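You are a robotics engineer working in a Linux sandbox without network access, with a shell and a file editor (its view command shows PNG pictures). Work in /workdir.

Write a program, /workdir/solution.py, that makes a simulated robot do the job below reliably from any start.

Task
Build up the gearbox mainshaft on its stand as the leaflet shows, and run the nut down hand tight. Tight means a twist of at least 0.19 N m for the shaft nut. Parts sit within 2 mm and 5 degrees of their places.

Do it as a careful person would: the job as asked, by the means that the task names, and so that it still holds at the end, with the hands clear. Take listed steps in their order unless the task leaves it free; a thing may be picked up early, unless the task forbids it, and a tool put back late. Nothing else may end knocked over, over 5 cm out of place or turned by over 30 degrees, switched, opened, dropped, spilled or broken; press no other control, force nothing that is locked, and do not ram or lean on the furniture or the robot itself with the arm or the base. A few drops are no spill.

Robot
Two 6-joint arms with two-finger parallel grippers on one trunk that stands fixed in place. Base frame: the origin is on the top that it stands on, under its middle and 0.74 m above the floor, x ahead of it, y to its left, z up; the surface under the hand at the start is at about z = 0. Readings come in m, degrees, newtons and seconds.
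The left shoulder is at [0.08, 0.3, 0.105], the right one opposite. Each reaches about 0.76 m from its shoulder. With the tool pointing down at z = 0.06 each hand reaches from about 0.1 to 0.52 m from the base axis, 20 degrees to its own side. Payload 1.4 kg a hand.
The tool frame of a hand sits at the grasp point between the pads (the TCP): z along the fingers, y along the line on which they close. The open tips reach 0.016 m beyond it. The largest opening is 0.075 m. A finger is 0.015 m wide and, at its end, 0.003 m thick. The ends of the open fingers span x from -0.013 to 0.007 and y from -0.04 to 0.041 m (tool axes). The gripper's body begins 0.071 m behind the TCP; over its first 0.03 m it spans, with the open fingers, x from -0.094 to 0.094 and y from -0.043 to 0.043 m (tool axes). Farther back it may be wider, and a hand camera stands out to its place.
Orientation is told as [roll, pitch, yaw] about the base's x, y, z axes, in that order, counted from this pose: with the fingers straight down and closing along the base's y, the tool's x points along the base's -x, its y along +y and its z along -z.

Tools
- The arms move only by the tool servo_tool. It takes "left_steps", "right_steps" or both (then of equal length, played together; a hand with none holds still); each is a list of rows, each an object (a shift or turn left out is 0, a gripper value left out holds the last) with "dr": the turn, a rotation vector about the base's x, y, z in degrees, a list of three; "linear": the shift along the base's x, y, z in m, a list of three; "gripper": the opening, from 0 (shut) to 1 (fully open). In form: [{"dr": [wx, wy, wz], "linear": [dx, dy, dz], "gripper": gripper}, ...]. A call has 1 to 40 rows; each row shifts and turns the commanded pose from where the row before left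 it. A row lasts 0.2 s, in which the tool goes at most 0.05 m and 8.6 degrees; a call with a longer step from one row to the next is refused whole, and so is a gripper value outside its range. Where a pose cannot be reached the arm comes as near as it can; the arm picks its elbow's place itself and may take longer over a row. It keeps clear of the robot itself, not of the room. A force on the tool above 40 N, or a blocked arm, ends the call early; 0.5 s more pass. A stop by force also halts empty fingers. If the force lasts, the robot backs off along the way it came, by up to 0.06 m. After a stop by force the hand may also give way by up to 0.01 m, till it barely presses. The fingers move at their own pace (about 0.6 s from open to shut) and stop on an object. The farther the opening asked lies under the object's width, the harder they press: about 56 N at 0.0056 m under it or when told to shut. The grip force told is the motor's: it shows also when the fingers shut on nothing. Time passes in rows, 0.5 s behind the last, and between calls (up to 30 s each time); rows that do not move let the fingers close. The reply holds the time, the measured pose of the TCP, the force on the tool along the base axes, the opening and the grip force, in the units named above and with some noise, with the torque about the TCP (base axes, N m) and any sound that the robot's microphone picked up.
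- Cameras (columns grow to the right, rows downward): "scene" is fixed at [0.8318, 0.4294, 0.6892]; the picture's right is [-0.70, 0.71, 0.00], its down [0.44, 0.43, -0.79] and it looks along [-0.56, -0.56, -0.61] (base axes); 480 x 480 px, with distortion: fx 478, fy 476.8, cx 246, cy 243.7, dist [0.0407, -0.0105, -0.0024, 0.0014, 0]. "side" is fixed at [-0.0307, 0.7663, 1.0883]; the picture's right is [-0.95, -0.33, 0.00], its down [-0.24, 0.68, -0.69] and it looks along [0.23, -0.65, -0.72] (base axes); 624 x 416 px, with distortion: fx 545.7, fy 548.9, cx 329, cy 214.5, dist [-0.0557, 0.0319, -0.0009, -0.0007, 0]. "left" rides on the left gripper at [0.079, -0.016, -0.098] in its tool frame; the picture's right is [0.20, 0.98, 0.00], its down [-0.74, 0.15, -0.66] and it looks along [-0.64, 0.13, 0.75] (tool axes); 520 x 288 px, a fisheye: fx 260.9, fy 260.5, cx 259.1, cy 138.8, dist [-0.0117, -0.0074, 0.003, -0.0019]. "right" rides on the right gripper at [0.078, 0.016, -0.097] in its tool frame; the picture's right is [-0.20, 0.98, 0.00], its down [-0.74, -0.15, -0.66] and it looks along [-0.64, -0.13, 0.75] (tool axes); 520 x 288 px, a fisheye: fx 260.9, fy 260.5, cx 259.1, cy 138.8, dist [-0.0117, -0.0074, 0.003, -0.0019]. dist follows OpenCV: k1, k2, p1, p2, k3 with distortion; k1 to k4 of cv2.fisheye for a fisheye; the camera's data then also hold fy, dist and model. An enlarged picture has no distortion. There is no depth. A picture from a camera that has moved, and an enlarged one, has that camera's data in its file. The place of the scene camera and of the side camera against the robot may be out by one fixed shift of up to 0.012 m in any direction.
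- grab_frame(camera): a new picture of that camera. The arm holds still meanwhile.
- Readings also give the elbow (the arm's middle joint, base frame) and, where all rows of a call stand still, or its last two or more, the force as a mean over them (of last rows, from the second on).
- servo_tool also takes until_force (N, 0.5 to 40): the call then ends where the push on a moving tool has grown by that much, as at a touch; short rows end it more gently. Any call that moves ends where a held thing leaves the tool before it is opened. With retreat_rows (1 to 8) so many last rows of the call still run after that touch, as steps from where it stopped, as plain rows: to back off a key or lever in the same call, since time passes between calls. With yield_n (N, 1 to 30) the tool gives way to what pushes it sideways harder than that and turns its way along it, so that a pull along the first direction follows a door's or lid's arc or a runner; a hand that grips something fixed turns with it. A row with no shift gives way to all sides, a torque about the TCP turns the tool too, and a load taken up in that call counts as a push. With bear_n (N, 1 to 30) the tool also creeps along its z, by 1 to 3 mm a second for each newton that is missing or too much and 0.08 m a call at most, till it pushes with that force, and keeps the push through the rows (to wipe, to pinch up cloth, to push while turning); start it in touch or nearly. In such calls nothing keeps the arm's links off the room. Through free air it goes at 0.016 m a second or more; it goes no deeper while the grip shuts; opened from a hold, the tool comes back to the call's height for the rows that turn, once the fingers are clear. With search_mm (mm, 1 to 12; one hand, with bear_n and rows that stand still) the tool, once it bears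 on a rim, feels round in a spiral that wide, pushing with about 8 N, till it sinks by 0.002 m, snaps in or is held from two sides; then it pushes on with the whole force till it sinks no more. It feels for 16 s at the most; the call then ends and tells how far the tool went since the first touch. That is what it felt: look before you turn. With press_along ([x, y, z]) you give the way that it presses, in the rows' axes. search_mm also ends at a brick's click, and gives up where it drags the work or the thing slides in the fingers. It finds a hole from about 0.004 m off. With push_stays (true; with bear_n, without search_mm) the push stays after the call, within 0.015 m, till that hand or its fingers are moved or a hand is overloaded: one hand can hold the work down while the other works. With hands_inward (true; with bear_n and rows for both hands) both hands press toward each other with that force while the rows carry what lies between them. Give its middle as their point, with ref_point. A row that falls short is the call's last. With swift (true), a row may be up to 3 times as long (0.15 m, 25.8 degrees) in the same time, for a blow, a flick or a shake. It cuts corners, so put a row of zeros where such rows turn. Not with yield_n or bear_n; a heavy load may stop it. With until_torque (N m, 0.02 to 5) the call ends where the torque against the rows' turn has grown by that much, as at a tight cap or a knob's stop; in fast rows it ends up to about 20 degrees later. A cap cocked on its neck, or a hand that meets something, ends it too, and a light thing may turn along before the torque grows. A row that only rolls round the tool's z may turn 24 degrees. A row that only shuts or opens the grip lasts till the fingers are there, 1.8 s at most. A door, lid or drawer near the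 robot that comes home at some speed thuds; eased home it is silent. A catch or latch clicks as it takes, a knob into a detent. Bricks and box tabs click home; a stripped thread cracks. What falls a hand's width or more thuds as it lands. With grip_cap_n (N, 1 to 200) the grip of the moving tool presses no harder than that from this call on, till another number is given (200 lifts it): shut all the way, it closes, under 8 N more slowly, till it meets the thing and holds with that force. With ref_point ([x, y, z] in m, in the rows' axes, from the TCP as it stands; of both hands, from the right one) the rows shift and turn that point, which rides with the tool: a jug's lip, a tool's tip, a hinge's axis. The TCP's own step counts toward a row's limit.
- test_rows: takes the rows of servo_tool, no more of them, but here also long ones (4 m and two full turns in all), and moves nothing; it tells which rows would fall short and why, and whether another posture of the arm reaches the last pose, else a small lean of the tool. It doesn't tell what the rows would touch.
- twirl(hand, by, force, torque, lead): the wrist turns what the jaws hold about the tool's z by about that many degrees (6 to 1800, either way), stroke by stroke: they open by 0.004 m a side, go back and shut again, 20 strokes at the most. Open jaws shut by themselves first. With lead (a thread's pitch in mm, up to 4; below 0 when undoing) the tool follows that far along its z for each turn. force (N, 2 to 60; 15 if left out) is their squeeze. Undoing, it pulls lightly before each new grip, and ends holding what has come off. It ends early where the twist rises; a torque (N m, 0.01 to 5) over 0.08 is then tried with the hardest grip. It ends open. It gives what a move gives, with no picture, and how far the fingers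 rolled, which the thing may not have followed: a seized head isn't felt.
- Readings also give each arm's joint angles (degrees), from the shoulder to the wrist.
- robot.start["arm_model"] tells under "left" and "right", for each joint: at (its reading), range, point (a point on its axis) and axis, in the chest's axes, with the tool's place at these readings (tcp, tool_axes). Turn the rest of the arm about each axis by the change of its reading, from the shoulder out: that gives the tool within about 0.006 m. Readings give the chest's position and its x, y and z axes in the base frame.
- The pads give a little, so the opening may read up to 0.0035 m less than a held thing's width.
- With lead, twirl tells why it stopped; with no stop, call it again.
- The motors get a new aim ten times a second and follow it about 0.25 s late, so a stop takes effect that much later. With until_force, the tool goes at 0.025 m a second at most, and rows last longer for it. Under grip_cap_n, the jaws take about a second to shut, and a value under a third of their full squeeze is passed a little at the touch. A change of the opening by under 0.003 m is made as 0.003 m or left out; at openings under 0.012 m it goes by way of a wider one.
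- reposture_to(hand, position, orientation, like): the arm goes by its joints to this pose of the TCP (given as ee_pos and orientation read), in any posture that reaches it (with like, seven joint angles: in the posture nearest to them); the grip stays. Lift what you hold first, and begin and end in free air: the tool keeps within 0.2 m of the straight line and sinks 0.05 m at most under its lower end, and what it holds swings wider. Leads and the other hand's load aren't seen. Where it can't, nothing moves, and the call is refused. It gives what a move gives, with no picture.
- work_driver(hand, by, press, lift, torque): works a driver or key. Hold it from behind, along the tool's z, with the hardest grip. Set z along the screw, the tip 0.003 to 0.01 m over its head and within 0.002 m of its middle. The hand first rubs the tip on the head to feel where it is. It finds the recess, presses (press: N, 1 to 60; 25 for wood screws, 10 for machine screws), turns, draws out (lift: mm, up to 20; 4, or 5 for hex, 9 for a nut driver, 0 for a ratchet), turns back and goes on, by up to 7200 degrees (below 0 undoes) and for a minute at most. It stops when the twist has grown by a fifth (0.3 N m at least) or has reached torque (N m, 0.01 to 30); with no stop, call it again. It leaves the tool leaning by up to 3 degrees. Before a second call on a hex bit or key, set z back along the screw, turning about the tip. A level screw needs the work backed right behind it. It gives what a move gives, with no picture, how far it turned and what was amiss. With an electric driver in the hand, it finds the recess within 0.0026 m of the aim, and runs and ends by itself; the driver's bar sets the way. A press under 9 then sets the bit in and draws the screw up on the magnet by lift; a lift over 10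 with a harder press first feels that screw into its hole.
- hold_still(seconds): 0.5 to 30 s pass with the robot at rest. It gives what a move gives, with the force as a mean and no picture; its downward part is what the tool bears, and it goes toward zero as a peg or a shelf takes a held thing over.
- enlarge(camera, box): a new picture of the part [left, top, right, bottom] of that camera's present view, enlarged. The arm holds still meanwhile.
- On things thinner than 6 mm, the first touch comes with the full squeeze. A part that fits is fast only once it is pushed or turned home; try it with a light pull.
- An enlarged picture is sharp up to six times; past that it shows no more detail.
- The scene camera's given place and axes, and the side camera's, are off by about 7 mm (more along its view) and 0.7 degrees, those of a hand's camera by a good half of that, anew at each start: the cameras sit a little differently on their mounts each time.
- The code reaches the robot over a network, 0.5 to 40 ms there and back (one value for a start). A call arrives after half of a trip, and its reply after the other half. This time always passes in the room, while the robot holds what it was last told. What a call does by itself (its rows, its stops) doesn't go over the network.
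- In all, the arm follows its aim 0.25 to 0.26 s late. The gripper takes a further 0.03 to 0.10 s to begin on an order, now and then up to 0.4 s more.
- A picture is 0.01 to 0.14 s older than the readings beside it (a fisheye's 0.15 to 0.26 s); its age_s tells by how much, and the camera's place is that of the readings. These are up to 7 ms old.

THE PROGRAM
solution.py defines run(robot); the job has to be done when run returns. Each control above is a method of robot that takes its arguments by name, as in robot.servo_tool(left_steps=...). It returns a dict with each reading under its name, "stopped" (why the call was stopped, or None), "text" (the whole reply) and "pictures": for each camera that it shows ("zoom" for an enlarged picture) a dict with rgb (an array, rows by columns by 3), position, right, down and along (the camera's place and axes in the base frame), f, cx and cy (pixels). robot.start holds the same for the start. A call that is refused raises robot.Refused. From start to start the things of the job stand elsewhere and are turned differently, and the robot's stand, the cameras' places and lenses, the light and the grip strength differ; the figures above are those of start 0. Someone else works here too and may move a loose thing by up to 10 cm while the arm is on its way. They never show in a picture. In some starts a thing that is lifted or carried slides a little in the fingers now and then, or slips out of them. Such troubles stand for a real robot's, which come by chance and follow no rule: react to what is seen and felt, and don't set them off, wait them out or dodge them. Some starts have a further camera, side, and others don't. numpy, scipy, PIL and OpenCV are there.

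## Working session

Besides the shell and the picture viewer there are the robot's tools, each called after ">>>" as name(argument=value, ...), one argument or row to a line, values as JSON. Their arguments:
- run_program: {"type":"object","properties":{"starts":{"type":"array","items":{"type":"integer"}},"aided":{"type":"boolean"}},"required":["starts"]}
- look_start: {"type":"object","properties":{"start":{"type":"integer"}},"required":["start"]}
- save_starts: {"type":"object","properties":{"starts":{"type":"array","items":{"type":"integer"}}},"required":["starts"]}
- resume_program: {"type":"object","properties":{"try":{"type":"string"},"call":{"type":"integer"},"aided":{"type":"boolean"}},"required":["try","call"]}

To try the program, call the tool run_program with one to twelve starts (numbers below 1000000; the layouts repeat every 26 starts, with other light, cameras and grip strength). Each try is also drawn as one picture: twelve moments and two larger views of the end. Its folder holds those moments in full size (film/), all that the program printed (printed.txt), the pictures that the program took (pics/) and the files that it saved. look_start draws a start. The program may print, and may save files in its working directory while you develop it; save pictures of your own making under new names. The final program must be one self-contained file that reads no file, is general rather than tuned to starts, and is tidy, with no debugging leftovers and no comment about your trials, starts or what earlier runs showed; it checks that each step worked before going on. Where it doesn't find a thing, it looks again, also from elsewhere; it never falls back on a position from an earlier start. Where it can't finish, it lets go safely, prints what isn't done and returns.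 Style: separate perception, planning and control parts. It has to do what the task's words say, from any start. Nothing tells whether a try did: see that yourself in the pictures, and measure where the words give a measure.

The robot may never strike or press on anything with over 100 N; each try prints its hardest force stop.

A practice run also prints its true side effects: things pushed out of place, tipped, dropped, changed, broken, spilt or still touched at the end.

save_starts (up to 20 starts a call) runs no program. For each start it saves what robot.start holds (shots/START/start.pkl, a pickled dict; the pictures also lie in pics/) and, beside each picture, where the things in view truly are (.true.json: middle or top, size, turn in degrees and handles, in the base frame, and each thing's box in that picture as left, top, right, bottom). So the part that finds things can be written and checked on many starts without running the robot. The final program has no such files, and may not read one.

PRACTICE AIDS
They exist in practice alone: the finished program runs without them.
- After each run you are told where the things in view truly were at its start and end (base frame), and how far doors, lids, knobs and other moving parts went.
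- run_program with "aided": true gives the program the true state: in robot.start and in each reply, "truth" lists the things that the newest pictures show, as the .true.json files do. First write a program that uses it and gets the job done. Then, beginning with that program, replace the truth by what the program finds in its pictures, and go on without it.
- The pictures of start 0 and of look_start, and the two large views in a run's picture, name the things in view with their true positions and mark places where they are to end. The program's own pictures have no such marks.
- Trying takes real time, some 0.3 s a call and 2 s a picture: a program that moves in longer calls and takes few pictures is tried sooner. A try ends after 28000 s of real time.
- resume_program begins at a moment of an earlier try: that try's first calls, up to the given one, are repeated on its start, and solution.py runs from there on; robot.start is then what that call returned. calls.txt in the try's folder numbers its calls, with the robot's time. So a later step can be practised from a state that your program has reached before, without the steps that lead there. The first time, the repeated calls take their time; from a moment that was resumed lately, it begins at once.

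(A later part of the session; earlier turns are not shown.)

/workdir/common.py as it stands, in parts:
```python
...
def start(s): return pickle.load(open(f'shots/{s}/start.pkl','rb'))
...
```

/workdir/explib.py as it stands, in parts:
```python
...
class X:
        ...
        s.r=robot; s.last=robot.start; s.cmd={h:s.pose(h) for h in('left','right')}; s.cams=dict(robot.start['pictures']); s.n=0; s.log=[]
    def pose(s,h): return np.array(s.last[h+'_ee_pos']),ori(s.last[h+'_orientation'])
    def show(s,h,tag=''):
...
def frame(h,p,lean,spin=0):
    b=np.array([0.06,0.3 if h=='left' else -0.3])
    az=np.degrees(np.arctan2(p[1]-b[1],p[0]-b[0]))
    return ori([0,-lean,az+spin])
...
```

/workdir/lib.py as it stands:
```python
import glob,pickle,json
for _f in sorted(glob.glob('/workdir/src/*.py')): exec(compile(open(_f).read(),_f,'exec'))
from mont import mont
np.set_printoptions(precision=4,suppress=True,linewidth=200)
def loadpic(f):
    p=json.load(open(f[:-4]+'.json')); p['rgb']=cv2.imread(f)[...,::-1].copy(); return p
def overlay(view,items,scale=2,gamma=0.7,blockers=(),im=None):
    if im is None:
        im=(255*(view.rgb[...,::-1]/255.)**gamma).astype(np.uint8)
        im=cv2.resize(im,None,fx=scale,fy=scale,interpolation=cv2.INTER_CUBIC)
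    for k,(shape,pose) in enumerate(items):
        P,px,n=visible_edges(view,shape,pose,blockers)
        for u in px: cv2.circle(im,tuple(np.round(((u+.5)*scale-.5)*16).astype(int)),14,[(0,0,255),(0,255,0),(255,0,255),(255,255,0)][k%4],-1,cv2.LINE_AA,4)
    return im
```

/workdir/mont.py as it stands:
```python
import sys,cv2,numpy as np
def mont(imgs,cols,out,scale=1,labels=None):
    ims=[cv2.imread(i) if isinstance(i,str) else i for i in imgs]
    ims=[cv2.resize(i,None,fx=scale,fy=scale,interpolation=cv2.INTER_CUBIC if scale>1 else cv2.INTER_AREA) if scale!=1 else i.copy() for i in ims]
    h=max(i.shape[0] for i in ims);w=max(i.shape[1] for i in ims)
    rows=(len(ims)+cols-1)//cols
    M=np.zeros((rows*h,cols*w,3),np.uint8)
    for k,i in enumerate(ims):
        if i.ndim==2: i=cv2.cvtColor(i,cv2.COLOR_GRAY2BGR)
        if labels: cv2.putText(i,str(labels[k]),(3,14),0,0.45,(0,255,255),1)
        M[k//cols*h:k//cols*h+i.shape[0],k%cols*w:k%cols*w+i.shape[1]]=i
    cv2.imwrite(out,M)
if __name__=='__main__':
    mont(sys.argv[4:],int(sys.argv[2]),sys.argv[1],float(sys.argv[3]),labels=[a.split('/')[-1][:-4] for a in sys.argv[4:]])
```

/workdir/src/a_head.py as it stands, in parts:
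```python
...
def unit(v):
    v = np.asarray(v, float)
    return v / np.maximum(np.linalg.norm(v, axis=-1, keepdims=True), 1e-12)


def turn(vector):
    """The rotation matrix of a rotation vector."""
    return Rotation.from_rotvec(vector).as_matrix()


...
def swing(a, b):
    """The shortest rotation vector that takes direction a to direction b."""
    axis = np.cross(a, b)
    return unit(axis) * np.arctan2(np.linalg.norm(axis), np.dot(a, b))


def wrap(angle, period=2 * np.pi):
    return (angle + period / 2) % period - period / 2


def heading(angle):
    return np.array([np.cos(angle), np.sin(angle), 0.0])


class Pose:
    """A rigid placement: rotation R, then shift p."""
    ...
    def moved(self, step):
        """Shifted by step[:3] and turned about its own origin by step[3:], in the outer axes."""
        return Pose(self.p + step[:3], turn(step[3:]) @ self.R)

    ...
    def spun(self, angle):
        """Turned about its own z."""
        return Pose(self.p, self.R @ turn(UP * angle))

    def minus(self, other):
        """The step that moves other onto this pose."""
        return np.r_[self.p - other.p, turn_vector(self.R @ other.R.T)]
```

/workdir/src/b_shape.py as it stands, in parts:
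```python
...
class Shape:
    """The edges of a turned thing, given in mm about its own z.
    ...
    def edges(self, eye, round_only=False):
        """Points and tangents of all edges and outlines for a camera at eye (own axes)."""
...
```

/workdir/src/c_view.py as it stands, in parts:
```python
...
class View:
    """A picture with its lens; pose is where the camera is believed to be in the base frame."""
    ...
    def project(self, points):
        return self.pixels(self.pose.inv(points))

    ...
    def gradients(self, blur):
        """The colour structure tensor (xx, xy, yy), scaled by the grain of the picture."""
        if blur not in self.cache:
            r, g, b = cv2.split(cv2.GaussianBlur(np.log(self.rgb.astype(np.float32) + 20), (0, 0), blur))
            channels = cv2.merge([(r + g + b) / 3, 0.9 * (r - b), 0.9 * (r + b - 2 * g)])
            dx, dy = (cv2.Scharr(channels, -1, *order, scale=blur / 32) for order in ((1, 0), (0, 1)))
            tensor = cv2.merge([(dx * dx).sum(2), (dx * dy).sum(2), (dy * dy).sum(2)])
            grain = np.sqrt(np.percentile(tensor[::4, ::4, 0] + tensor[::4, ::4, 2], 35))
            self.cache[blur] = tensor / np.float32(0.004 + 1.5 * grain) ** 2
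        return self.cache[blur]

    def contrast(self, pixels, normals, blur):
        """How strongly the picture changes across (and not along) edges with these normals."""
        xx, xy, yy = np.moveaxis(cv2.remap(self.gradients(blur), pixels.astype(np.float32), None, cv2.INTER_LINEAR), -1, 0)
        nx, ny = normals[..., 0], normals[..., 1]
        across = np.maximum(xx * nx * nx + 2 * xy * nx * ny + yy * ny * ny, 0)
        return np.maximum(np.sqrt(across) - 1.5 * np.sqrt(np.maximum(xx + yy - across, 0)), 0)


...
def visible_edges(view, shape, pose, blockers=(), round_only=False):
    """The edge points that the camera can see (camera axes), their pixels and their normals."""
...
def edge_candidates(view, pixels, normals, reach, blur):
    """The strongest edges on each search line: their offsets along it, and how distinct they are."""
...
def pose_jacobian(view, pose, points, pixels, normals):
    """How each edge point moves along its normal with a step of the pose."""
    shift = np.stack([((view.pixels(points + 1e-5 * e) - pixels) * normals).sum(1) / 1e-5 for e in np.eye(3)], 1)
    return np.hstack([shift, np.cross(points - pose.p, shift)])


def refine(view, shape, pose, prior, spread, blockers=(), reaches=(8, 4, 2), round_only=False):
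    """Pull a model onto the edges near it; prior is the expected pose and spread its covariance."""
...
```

```bash
cd /workdir; cat >> src/c_view.py <<'E'
def coarse_places(view, shape, pose, reach, blockers=(), round_only=False, keep=3):
    """Slide a model over the picture by up to reach pixels; the best places with their scores."""
    points, pixels, normals = visible_edges(view, shape, pose, blockers, round_only)
    if len(points) < 12:
        return []
    some = np.linspace(0, len(points) - 1, min(len(points), 160)).astype(int)
    blur = 1.0 if reach <= 16 else 1.6 if reach <= 32 else 2.5
    steps = np.arange(-int(reach / blur / 1.3), int(reach / blur / 1.3) + 1) * blur * 1.3
    grid = np.stack(np.meshgrid(steps, steps), -1).reshape(-1, 2)
    c = view.contrast(pixels[some, None] + grid, normals[some, None].astype(np.float32), blur)
    scores = (c / (c + 4)).mean(0).reshape(len(steps), -1).astype(np.float32)
    peaks = np.flatnonzero(scores >= cv2.dilate(scores, np.ones((3, 3), np.uint8)))
    middle = points.mean(0)
    sideways = np.linalg.svd(middle[None])[2][1:]
    moves = (view.pixels(middle + 1e-4 * sideways) - view.pixels(middle)) / 1e-4
    found = []
    for k in peaks[np.argsort(-scores.ravel()[peaks])[:keep]]:
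        tilt = turn(swing(unit(middle), unit(middle + grid[k] @ np.linalg.inv(moves) @ sideways)))
        found.append((float(scores.ravel()[k]), Pose(R=tilt) @ pose))
    return found


E
cat > bundle.py <<'E'
from lib import *
DOWN=np.diag([-1.,1,-1])
def toolpose(r,h): return Pose(r[h+'_ee_pos'],Rotation.from_euler('xyz',r[h+'_orientation'],degrees=True).as_matrix()@DOWN)
def nominal(h):
    s=1 if h=='right' else -1
    R=np.array([[-s*0.2030,0.9792,0],[-0.7378,-s*0.1530,-0.6574],[-0.6438,-s*0.1335,0.7535]]).T
    return Pose([0.0786,s*0.01635,-0.0985],Rotation.from_matrix(R).as_matrix())
def bundle(make,par,sig,obs,poses,priors,spreads,reaches=(6,4,3,2,2),par0=None,verbose=True):
    """make(par,extra)->Shape; obs: list of (view,pose index,extra,blockers). par dict; sig dict of free params' prior sigma."""
    names=list(sig); par=dict(par); par0=dict(par0 or par); n=len(names); N=n+6*len(poses); poses=list(poses)
    for reach in reaches:
        data=[]; cache={}
        for view,k,extra,bl in obs:
            if extra not in cache:
                s0=make(par,extra); ss=[]
                for m in names:
                    for e in (1e-4,-1e-4):
                        s=make({**par,m:par[m]+e},extra)
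                        if len(s.points)==len(s0.points) and len(s.walls)==len(s0.walls): break
                    ss.append((s,e))
                cache[extra]=(s0,ss)
            s0,ss=cache[extra]; pose=poses[k]; eye=pose.inv.p
            P0,_=s0.edges(eye); pts,px,nr=visible_edges(view,s0,pose,bl)
            if len(pts)<12: continue
            from scipy.spatial import cKDTree
            idx=cKDTree(pose(P0)).query(pts)[1]
            Js=np.stack([((view.pixels(pose(s.edges(eye)[0][idx]))-px)*nr).sum(1)/e for s,e in ss],1) if n else np.zeros((len(pts),0))
            off,q=edge_candidates(view,px,nr,1.5*reach+1,1.0 if reach<6 else 1.6)
            data.append((np.hstack([Js,pose_jacobian(view,pose,pts,px,nr)]),np.r_[np.arange(n),n+6*k+np.arange(6)],off,q))
        T=np.zeros((N,N)); known=np.zeros(N)
        for j,m in enumerate(names): T[j,j]=1/sig[m]**2; known[j]=par[m]-par0[m]
        for k in range(len(poses)):
            s=slice(n+6*k,n+6*k+6); T[s,s]=np.linalg.inv(spreads[k]); known[s]=poses[k].minus(priors[k])
        step=np.zeros(N)
        for width in reach*np.array([.7,.55,.45,.35,.35]):
            H=T.copy(); g=-T@(known+step); sc=[]; rs=[]
            for J,ix,off,q in data:
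                miss=off-(J@step[ix])[:,None]; m=q*np.exp(-.5*(miss/width)**2); sh=m/(m.sum(1,keepdims=True)+.15)
                H[np.ix_(ix,ix)]+=(J.T*sh.sum(1))@J/(2.5*width)**2; g[ix]+=J.T@(sh*miss).sum(1)/(2.5*width)**2
                sc.append(m.max(1).mean()); rs.append(np.sqrt((sh*miss**2).sum()/sh.sum()))
            step+=np.linalg.solve(H,g)
        for j,m in enumerate(names): par[m]+=step[j]
        poses=[p.moved(step[n+6*k:n+6*k+6]) for k,p in enumerate(poses)]
    sd=np.sqrt(np.diag(np.linalg.inv(H)))[:n]
    if verbose:
        print('scores',np.round(sc,2)[:40],'rms %.2f'%np.mean(rs))
        print(', '.join('%s=%.2f(%.2f)'%(m,par[m],s) for m,s in zip(names,sd)))
    return par,poses,np.array(sc)
def cov(pos,ang): return np.diag(np.r_[np.ones(3)*np.array(pos)*MM,np.ones(3)*np.array(ang)*DEG]**2)
def search(view,shape,prior,spread,reach,depths=(1,),spins=(0,),blockers=(),top=4):
    c=[]
    for d in depths:
        for a in spins:
            c+=coarse_places(view,shape,Pose(prior.p*d,prior.R).spun(a),reach,blockers)
    c.sort(key=lambda t:-t[0])
    return max((refine(view,shape,p,p,spread,blockers) for s,p in c[:top]),key=lambda f:f.score)
E
cat > t5.py <<'E'
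from bundle import *
def make(p,w):
    L=[]
    for s in(1,-1):
        f=lambda x,y,z:np.array([x,s*(y+w/2),z])
        def seg(a,b,t0=0,t1=1): return (a+(b-a)*t0,a+(b-a)*t1)
        A=f(p['ax'],p['iy'],p['az']);B=f(p['bx'],p['iy'],-30); T=f(p['tx'],p['ty'],p['tz']); K=f(p['kx'],p['ky'],p['kz']); K2=f(p['mx'],p['my'],-40)
        L+=[seg(A,B,.05,1),seg(T,K,.08,.92),seg(K,K2,.08,1),seg(f(p['ax'],p['iy'],p['az']),f(p['tx'],p['iy'],p['ez']),.2,.8),(f(p['tx'],-.1,p['ez']),f(p['tx'],1.2,p['ez']))]
    return Shape([(0,0),(1,0),(1,1)],lines=L,spacing=1.0)
par=dict(ax=0,az=14,bx=-37,iy=0,tx=7,ty=1.7,tz=15,kx=8,ky=6,kz=-10,mx=3,my=22,ez=16)
obs=[];poses=[];pri=[];sp=[]
def msp(h):
    a=np.array([0,0,1.]); C=cov(3,.4); C[:3,:3]+=np.outer(a,a)*(4*MM)**2; return C
for run in('007_start21','007_start3'):
    F=pickle.load(open(f'runs/{run}/fing.pkl','rb'))
    for h in HANDS:
        fs=[f for f in F if f[0]==h and f[1][h+'_width']>.04]
        v=View(fs[0][3]); P=search(v,make(par,75),nominal(h).inv,cov(3,.3),24,depths=np.arange(.92,1.09,.02)).pose
        for f in fs: obs.append((View(f[3]),len(poses),round(f[1][h+'_width']*1000,1),()))
        poses.append(P); pri.append(nominal(h).inv); sp.append(msp(h))
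sig={k:3 for k in par}; sig['iy']=.3; sig['tx']=.3
par,poses,sc=bundle(make,par,sig,obs,poses,pri,sp,reaches=(8,6,4,3,2,2))
for p,q in zip(poses,pri): print(p.minus(q)/([MM]*3+[DEG]*3))
mont([overlay(o[0],[(make(par,o[2]),poses[o[1]])],1.5,.5)[100:620] for o in obs[:4]],2,'v/a.png')
for s in range(40):
    S=pickle.load(open(f'shots/{s}/start.pkl','rb'))
    for h in HANDS:
        v=View(S['pictures'][h]); f=search(v,make(par,75),nominal(h).inv,cov(3,.3),14,depths=np.arange(.9,1.11,.02))
        obs.append((v,len(poses),75.,())); poses.append(f.pose); pri.append(nominal(h).inv); sp.append(msp(h))
sig['tx']=3
par,poses,sc=bundle(make,par,sig,obs,poses,pri,sp,reaches=(3,2,2,2))
D=np.array([p.minus(q)/([MM]*3+[DEG]*3) for p,q in zip(poses,pri)]); print(D.mean(0),D.std(0),np.abs(D).max(0))
E
python3 t5.py
```

```text
scores [0.79 0.79 0.75 0.78 0.74 0.71 0.81 0.77] rms 0.47
ax=-5.72(0.45), az=16.47(1.31), bx=-38.27(1.01), iy=0.42(0.08), tx=7.06(0.29), ty=2.77(0.53), tz=16.39(2.88), kx=8.08(0.48), ky=7.27(0.18), kz=-13.23(1.28), mx=8.79(0.52), my=17.75(0.58), ez=15.36(1.23)
[-0.6118 -0.3751 -4.6398  0.1944 -0.2453  0.3094]
[-2.427  -3.4792 -1.7996  0.0152 -0.2996 -0.3664]
[-0.8505  2.7037 -0.926  -0.0842 -0.0653  0.2715]
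[-2.2862 -1.3326 -1.16   -0.398  -0.3251 -0.5033]
scores [0.8  0.74 0.77 0.74 0.77 0.68 0.82 0.73 0.84 0.79 0.87 0.89 0.9  0.79 0.76 0.79 0.85 0.84 0.9  0.66 0.9  0.83 0.9  0.81 0.91 0.79 0.9  0.83 0.86 0.78 0.88 0.85 0.9  0.83 0.86 0.9  0.81 0.83 0.71
 0.68] rms 0.33
ax=-7.76(0.46), az=15.47(0.53), bx=-39.65(0.65), iy=0.59(0.07), tx=5.55(0.43), ty=2.51(0.44), tz=16.51(2.65), kx=6.78(0.43), ky=6.96(0.12), kz=-14.09(0.52), mx=7.94(0.44), my=16.59(0.26), ez=15.44(0.50)
[ 0.0033  0.0898  0.1401 -0.054  -0.0676 -0.0045] [2.7224 2.4543 4.4359 0.1391 0.1483 0.3583] [ 6.9189  7.7592 10.0132  0.3915  0.5642  0.6963]
```

View /workdir/v/a.png

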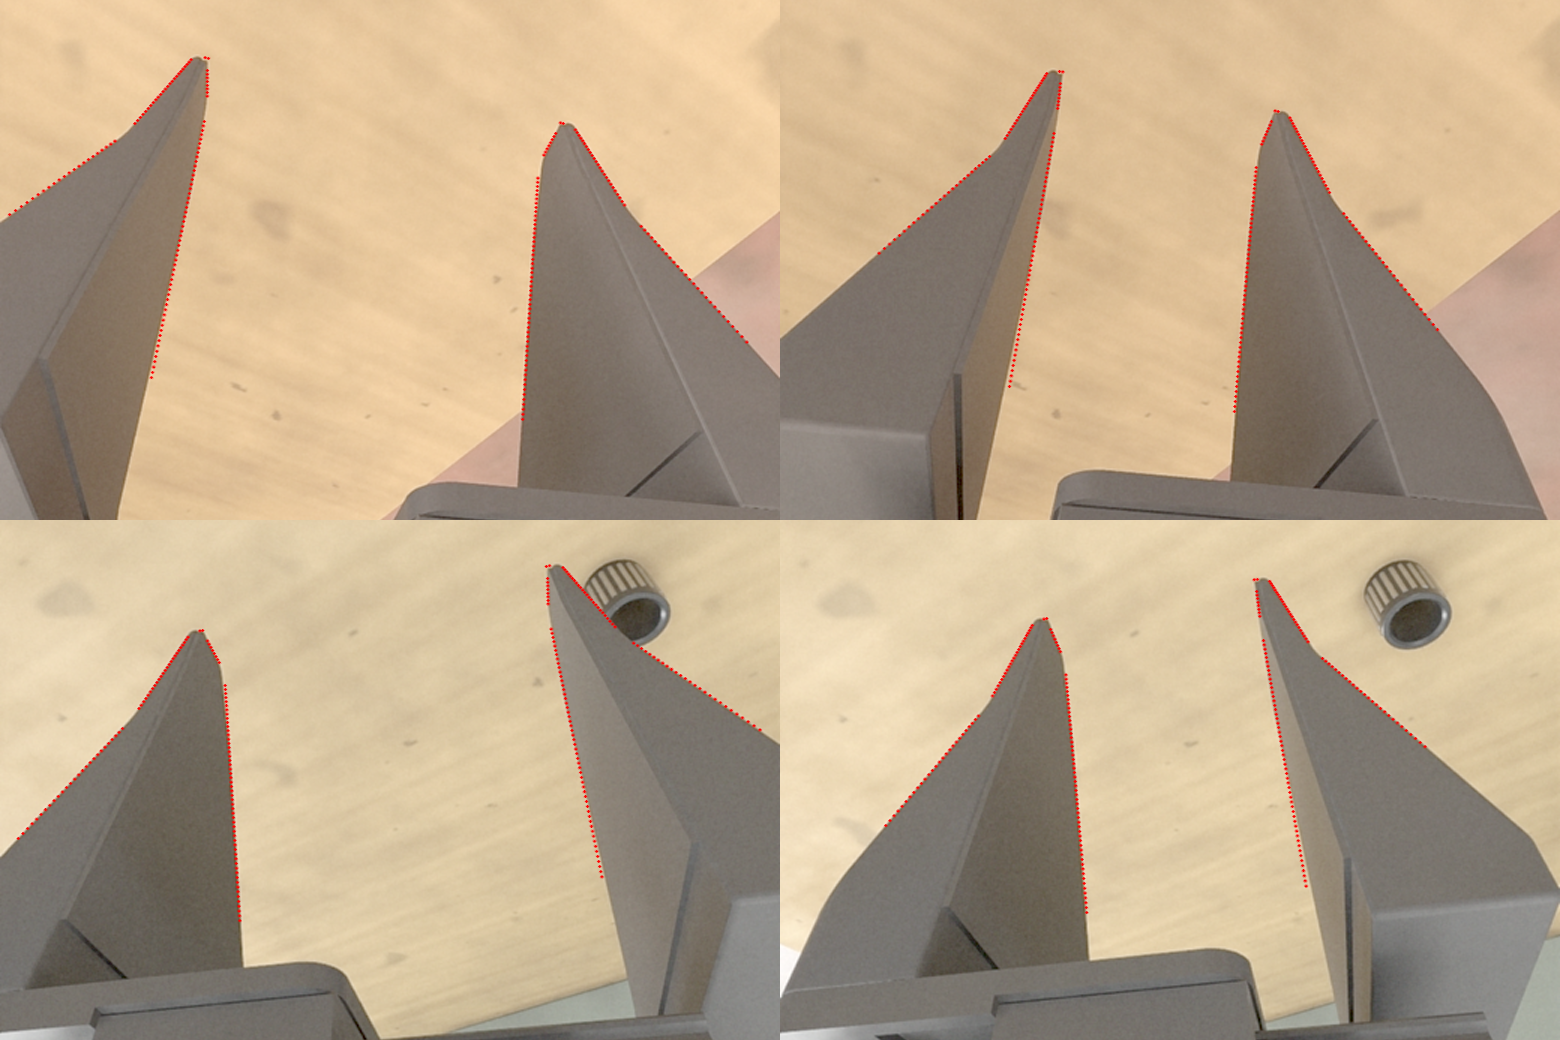

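```bash
cd /workdir; python3 - <<'E'
import re
s=open('src/c_view.py').read()
s=s.replace("np.log(self.rgb.astype(np.float32) + 20)","self.rgb.astype(np.float32)").replace("0.9 * (r - b), 0.9 * (r + b - 2 * g)","0.7 * (r - b), 0.7 * (r + b - 2 * g)").replace("(0.004 + 1.5 * grain)","(0.35 + 1.2 * grain)")
open('src/c_view.py','w').write(s)
s=open('t5.py').read()
s=s.replace("B=f(p['bx'],p['iy'],-30)","B=f(p['bx'],p['by'],-30)").replace("(f(p['tx'],-.1,p['ez']),f(p['tx'],1.2,p['ez']))","(f(p['tx'],.3,p['ez']),f(p['tx'],2.2,p['ez']))").replace("par=dict(ax=0,az=14,bx=-37,iy=0,tx=7,ty=1.7,tz=15,kx=8,ky=6,kz=-10,mx=3,my=22,ez=16)","par=dict(ax=-7,az=15,bx=-39,by=1,iy=0.2,tx=6,ty=2.5,tz=15.5,kx=7,ky=7,kz=-14,mx=8,my=17,ez=15.5)").replace("sig['tx']=3","sig['tx']=3; sig['tz']=.1").replace("sig['tx']=.3","sig['tx']=.3; sig['tz']=.1")
open('t5.py','w').write(s)
E
python3 t5.py
```

```text
scores [0.91 0.9  0.87 0.89 0.84 0.83 0.92 0.89] rms 0.33
ax=-7.04(0.48), az=13.01(1.31), bx=-43.83(1.24), by=1.58(0.12), iy=-0.19(0.10), tx=6.15(0.29), ty=2.56(0.28), tz=15.50(0.10), kx=6.59(0.49), ky=7.37(0.18), kz=-13.36(1.27), mx=6.93(0.55), my=18.18(0.60), ez=14.19(1.23)
[-0.4528 -1.6076 -5.2171  0.2732 -0.1705  0.0594]
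[-2.5967 -4.7253 -2.3402  0.0299 -0.3435 -0.1213]
[-0.6823  1.3453 -1.3933  0.106   0.0009  0.0391]
[-2.4578 -2.6031 -1.6781 -0.3712 -0.361  -0.2631]
scores [0.91 0.88 0.86 0.88 0.84 0.81 0.91 0.87 0.86 0.8  0.9  0.93 0.95 0.81 0.77 0.81 0.89 0.85 0.94 0.65 0.94 0.87 0.94 0.84 0.95 0.83 0.95 0.84 0.92 0.8  0.91 0.87 0.94 0.85 0.91 0.92 0.82 0.84 0.7
 0.73] rms 0.27
ax=-6.82(0.47), az=12.71(0.54), bx=-43.98(0.74), by=1.58(0.09), iy=-0.28(0.08), tx=6.15(0.43), ty=2.18(0.16), tz=15.50(0.10), kx=6.19(0.43), ky=7.24(0.12), kz=-13.30(0.52), mx=6.35(0.45), my=18.28(0.29), ez=13.60(0.51)
[-0.0025  0.0091 -0.0197  0.0007 -0.0591 -0.0114] [2.7021 2.4506 4.452  0.1355 0.1144 0.1857] [ 6.741   7.7732 10.2517  0.3489  0.3314  0.7698]
```

```bash
cd /workdir; cat > t6.py <<'E'
from bundle import *
ims=[]
S=[pickle.load(open(f'shots/{s}/start.pkl','rb')) for s in (0,1,2,4)]
def tri(obs):
    A=np.zeros((3,3));b=np.zeros(3)
    for s,c,u in obs:
        v=View(S[s]['pictures'][c]); d=unit(v.pose.R@np.r_[(np.array(u)-v.centre)/v.focal,1]); M=np.eye(3)-np.outer(d,d); A+=M; b+=M@v.pose.p
    return np.linalg.solve(A,b)
print('foot',tri([(0,'side',(425,305)),(0,'scene',(359,234)),(1,'scene',(148,357)),(1,'side',(301,178)),(2,'scene',(314,382)),(2,'side',(257,195))]))
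print('knee',tri([(0,'side',(563,145)),(2,'scene',(443,190)),(2,'side',(181,65)),(3,'scene',(447,207)),(3,'side',(176,160))]))
print('head',tri([(0,'side',(560,65)),(2,'scene',(425,110)),(2,'side',(188,22)),(3,'scene',(432,143)),(3,'side',(178,120))]))
print('leaflet',[tri(o) for o in ([(0,'side',(213,243)),(0,'scene',(178,391))],)])
v=View(pickle.load(open('shots/0/start.pkl','rb'))['pictures']['side'])
T=[t for t in json.load(open('shots/0/pics/000_side.true.json'))['things'] if t['name']=='leaflet'][0]
P=Pose([*T['centre'][:2],0],turn(UP*T['yaw']*DEG))
for y in(-.0965,.0965):
    for x in(-.21,.21):
        for z in (0,.265): print(x,y,z,v.project(P([x,y,z])))
for y in (0,0.03,0.06): print(y,v.project(P([[-.21,y,.265],[.21,y,.265]])))
E
python3 t6.py
```

```text
foot [-0.0031  0.0037  0.0221]
knee [-0.1662 -0.0038  0.5465]
head [-0.1227 -0.0073  0.6641]
leaflet [array([ 0.5616, -0.0074,  0.0002])]
-0.21 -0.0965 0 [209.923  256.2121]
-0.21 -0.0965 0.265 [191.2113 180.0832]
0.21 -0.0965 0 [294.9397 162.2303]
0.21 -0.0965 0.265 [290.5692  87.1265]
-0.21 0.0965 0 [153.0778 229.1326]
-0.21 0.0965 0.265 [127.115  153.0856]
0.21 0.0965 0 [242.9225 142.7638]
0.21 0.0965 0.265 [232.4307  68.6335]
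0 [[158.2444 166.2024]
 [260.8343  77.6526]]
0.03 [[148.3766 162.0454]
 [251.8647  74.8014]]
0.06 [[138.6821 157.9606]
 [243.0218  71.9932]]
```

```bash
cd /workdir; cat > src/f_kin.py <<'E'
# ======================================================================================
# Planning: the arms' kinematics and their room
# ======================================================================================
JOINT_RANGE = np.array([[-148, 173], [-88, 118], [2, 175], [-88, 88], [2, 178], [-118, 118]]) * DEG
JOINT_AXES = (2, 1, 1, 1, 0, 1)
JOINT_STEPS = np.array([[0.06, -0.3, 0.105], [0.02, 0, 0], [0, 0, 0.264], [-0.06, 0, 0.245], [0, 0, 0.074], [0, 0, 0]])
TOOL_ON_WRIST = Pose([0.044, 0.1663, 0], [[1, 0, 0], [0, 0, 1], [0, -1, 0]])
FINGERS_DOWN = np.diag([-1.0, 1.0, -1.0])
MIRROR = {"right": np.ones(3), "left": np.array([1.0, -1.0, 1.0])}
FULL_OPENING = 0.075


def link_frames(hand, joints):
    """Origins (..., 7, 3) and axes (..., 7, 3, 3) of the six links and the tool."""
    joints = np.asarray(joints, float)
    R, p = np.broadcast_to(np.eye(3), joints.shape[:-1] + (3, 3)), 0
    origins, axes = [], []
    for k, (axis, step) in enumerate(zip(JOINT_AXES, JOINT_STEPS)):
        p = p + R @ step
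        i, j = (axis + 1) % 3, (axis + 2) % 3
        local = np.zeros(R.shape)
        local[..., axis, axis] = 1
        local[..., i, i] = local[..., j, j] = np.cos(joints[..., k])
        local[..., j, i] = np.sin(joints[..., k])
        local[..., i, j] = -local[..., j, i]
        R = R @ local
        origins.append(p)
        axes.append(R)
    flip = MIRROR[hand]
    return (np.stack(origins + [p + R @ TOOL_ON_WRIST.p], -2) * flip,
            np.stack(axes + [R @ TOOL_ON_WRIST.R], -3) * np.outer(flip, flip))


def forward(hand, joints):
    origins, axes = link_frames(hand, joints)
    return Pose(origins[6], axes[6])


def inverse(hand, tool):
    """The joint angles for a tool pose, or None beyond the arm's length."""
    flip = MIRROR[hand]
    wrist = Pose(tool.p * flip, tool.R * np.outer(flip, flip)) @ TOOL_ON_WRIST.inv
    reach = wrist.p - JOINT_STEPS[0]
    waist = np.arctan2(reach[1], reach[0])
    Q = turn(-waist * UP) @ wrist.R
    pitch = np.arctan2(Q[0, 1], Q[2, 1])
    x = np.hypot(reach[0], reach[1]) - JOINT_STEPS[1, 0] - JOINT_STEPS[4, 2] * np.sin(pitch)
    z = reach[2] - JOINT_STEPS[4, 2] * np.cos(pitch)
    upper, lower = np.linalg.norm(JOINT_STEPS[2:4], axis=1)
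    cosine = (x * x + z * z - upper ** 2 - lower ** 2) / (2 * upper * lower)
    if abs(cosine) > 1:
        return None
    bend = np.arccos(cosine)
    shoulder = np.arctan2(x, z) - np.arctan2(lower * np.sin(bend), upper + lower * cosine)
    elbow = bend - np.arctan2(JOINT_STEPS[3, 0], JOINT_STEPS[3, 2])
    return np.array([waist, shoulder, elbow, wrap(pitch - shoulder - elbow), np.arccos(np.clip(Q[1, 1], -1, 1)),
                     np.arctan2(Q[1, 0], -Q[1, 2])])


def joint_room(joints):
    """How far the joints are from their stops, and the elbow from being stretched."""
    if joints is None:
        return -np.pi
    return min((joints - JOINT_RANGE[:, 0]).min(), (JOINT_RANGE[:, 1] - joints).min(), joints[2] - 30 * DEG)


def tool_jacobian(hand, joints):
    origins, axes = link_frames(hand, joints)
    spin = np.array([axes[k][:, axis] * MIRROR[hand][axis] for k, axis in enumerate(JOINT_AXES)]) * MIRROR[hand][1]
    return np.hstack([np.cross(spin, origins[6] - origins[:6]), spin]).T


def arm_base(hand):
    return JOINT_STEPS[0] * MIRROR[hand] * (1, 1, 0)


def bearing(hand, point):
    way = point - arm_base(hand)
    return np.arctan2(way[1], way[0])


def attitude(facing, lean):
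    """Tool axes with level jaws, the fingers leaning from straight down toward the facing direction."""
    return turn(UP * facing) @ turn([0, -lean, 0]) @ FINGERS_DOWN


def body_balls(hand, opening, load=None):
    """Balls (link, x, y, z, radius) that enclose an arm, its hand and what the hand holds."""
    side, half = -MIRROR[hand][1] * -1, opening / 2 / MM
    finger = [(2, 2, 10, 5), (-4, 2, 9, 5), (-4, 3, -2, 10), (-12, 6, -20, 17), (-8, 11, -46, 17), (-38, 9, -44, 18), (-70, 9, -56, 19)]
    balls = [(6, x, s * (half + y), z, r) for x, y, z, r in finger for s in (1, -1)]
    balls += [(6, x, y, -88, 25) for x in (-24, -66) for y in (-24, 24)]
    balls += [(6, -44, 0, -128, 38), (6, 87, 17 * side, -107, 21), (6, 55, 13 * side, -108, 11), (6, 25, 9 * side, -108, 11)]
    balls += [(4, 0, 0, 0, 44), (3, -60, 0, 74, 46), (3, -10, 0, 10, 50)]
    balls += [(2, -60, 0, z, 38) for z in (60, 120, 180)] + [(2, 0, 0, 0, 56)] + [(1, 0, 0, z, 42) for z in (130, 200)]
    balls = np.array(balls, float) * (1, MM, MM, MM, MM)
    return balls if load is None else np.vstack([balls, np.c_[np.full(len(load), 6), load]])


def place_balls(hand, joints, balls):
    origins, axes = link_frames(hand, joints)
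    link = balls[:, 0].astype(int)
    return origins[..., link, :] + np.einsum("...kij,kj->...ki", axes[..., link, :, :], balls[:, 1:4])


class Room:
    """Obstacles: upright cylinders (x, y, radius, top), balls (x, y, z, radius) and convex blocks (planes)."""

    def __init__(self, cylinders=(), balls=(), blocks=()):
        self.cylinders, self.balls, self.blocks = np.reshape(cylinders, (-1, 4)), np.reshape(balls, (-1, 4)), list(blocks)

    def distance(self, points):
        """From each point to the nearest obstacle, the bench aside."""
        p = points[..., None, :]
        aside = np.hypot(p[..., 0] - self.cylinders[:, 0], p[..., 1] - self.cylinders[:, 1]) - self.cylinders[:, 2]
        above = p[..., 2] - self.cylinders[:, 3]
        found = [np.hypot(np.maximum(aside, 0), np.maximum(above, 0)) + np.minimum(np.maximum(aside, above), 0),
                 np.linalg.norm(p - self.balls[:, :3], axis=-1) - self.balls[:, 3]]
        found += [(points @ planes[:, :3].T - planes[:, 3]).max(-1, keepdims=True) for planes in self.blocks]
        return np.concatenate(found, -1).min(-1, initial=1.0)

    def clearance(self, hand, joints, balls, bench=0.0):
        """The least gap between the arm and the room, for each set of joint angles."""
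        points = place_balls(hand, joints, balls)
        gap = np.minimum(self.distance(points), points[..., 2] - bench) - balls[:, 4]
        own = np.hypot(*np.moveaxis(points[..., :2] - arm_base(hand)[:2], -1, 0)) - 0.055
        own = np.hypot(np.maximum(own, 0), np.maximum(points[..., 2] - 0.15, 0)) - balls[:, 4]
        return np.minimum(gap, np.where(balls[:, 0] > 2, own, 1)).min(-1)


MAST = [(-0.3 * z + 0.004, 0, z, 0.03) for z in np.arange(0.1, 0.6, 0.03)] + [(-0.12, 0, 0.67, 0.08), (0, 0, 0.06, 0.045)]


def block(pose, planes):
    """Planes (normal, offset) given in a thing's axes, in the base frame."""
    planes = np.array(planes, float)
    normals = planes[:, :3] @ pose.R.T
    return np.c_[normals, planes[:, 3] + normals @ pose.p]


def between(a, b, step=2 * DEG):
    return a + np.linspace(0, 1, int(np.abs(b - a).max() / step) + 2)[:, None] * (b - a)


def find_way(hand, start, goal, gap, margin, rng, tries=400):
    """Joint-space waypoints from start to goal; gap(joints) stays over the margin, or near the ends over what it is there."""
    ends = np.array([start, goal])
    end_points, end_gaps = link_frames(hand, ends)[0][:, 6], gap(ends)

    def free(a, b):
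        path = between(a, b)
        away = np.linalg.norm(link_frames(hand, path)[0][:, None, 6] - end_points, axis=-1)
        return (gap(path) >= np.minimum(margin, (end_gaps - 1.5 * MM + 0.25 * away).min(1))).all()

    def length(way):
        origins = link_frames(hand, np.array(way))[0][:, 6]
        return np.linalg.norm(np.diff(origins, axis=0), axis=1).sum() + 0.08 * np.abs(np.diff(way, axis=0)).max(1).sum()

    def raised(joints):
        tool = forward(hand, joints)
        inward = -heading(joints[0] * MIRROR[hand][1])
        for rise, back, lean in itertools.product((0.03, 0.06, 0.11, 0.17, 0.22), (0, 0.05, 0.11, -0.06), (0, 25 * DEG)):
            q = inverse(hand, tool.moved(np.r_[UP * rise + inward * back, np.cross(UP, inward) * lean]))
            if joint_room(q) > 3 * DEG:
                yield q

    if free(start, goal):
        return [start, goal]
    outs, ins = ([end] + [q for q in raised(end) if free(end, q)] for end in ends)
    for a, b in sorted(itertools.product(outs, ins), key=lambda pair: length([start, *pair, goal]))[:250]:
        if free(a, b):
            return shortened([start, a, b, goal], free)
    trees = [[(q, [end, q]) for q in nodes] for end, nodes in zip(ends, (outs, ins))]
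    for _ in range(tries):
        azimuth = rng.uniform(*np.sort(ends[:, 0]) + (-0.5, 0.5)) * MIRROR[hand][1]
        q = inverse(hand, Pose(arm_base(hand) + heading(azimuth) * rng.uniform(0.13, 0.42) + UP * rng.uniform(0.07, 0.3),
                               attitude(azimuth + rng.uniform(-1, 1), rng.uniform(0, 50 * DEG))))
        if joint_room(q) < 3 * DEG or gap(q) < margin:
            continue
        links = []
        for tree in trees:
            near = sorted(tree, key=lambda node: np.abs(node[0] - q).sum())[:4]
            links.append(next((way + [q] for node, way in near if free(node, q)), None))
            if links[-1]:
                tree.append((q, links[-1]))
        if all(links):
            return shortened(links[0] + links[1][::-1], free)
    return None


def shortened(way, free):
    kept, k = [way[0]], 0
    while k < len(way) - 1:
        k = next((j for j in range(len(way) - 1, k + 1, -1) if free(way[k], way[j])), k + 1)
        kept.append(way[k])
    return kept


E
sed -i 's/side, half = -MIRROR\[hand\]\[1\] \* -1, opening/side, half = MIRROR[hand][1], opening/' src/f_kin.py
cat > t7.py <<'E'
from bundle import *
q=np.array([.3,.4,1.2,.9,1.3,.5])
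for h in HANDS:
    print(inverse(h,forward(h,q)))
    J=np.array([forward(h,q+1e-6*e).minus(forward(h,q))/1e-6 for e in np.eye(6)]).T
    print(np.abs(J-tool_jacobian(h,q)).max())
ims=[]
for f,call in (('051',None),('055',None),('058',None),('052',None),('056',None),('059',None)):
    v=View(loadpic(f'runs/004_start1/pics/{f}_zoom.png'))
    p,o={'051':([0.3598,0.2945,0.1493],[-0.8,-0.8,0.2]),'055':([0.3526,0.2965,0.1474],[0.2,1.0,58.4]),'058':([0.3533,0.2992,0.1458],[-0.9,0.1,-43.6])}[{'052':'051','056':'055','059':'058'}.get(f,f)]
    q=inverse('left',Pose(p,Rotation.from_euler('xyz',o,degrees=True).as_matrix()@DOWN)); B=body_balls('left',0.075); P=place_balls('left',q,B)
    im=(255*(v.rgb[...,::-1]/255.)**.6).astype(np.uint8).copy()
    for c,r in zip(P,B[:,4]): cv2.circle(im,tuple(v.project(c).astype(int)),int(r*v.focal[0]/v.pose.inv(c)[2]),(0,0,255),1)
    ims.append(im)
mont(ims,3,'v/a.png',.8)
E
python3 t7.py
```

```text
[0.3 0.4 1.2 0.9 1.3 0.5]
2.1754560439180004e-07
[0.3 0.4 1.2 0.9 1.3 0.5]
2.1754560439180004e-07
```

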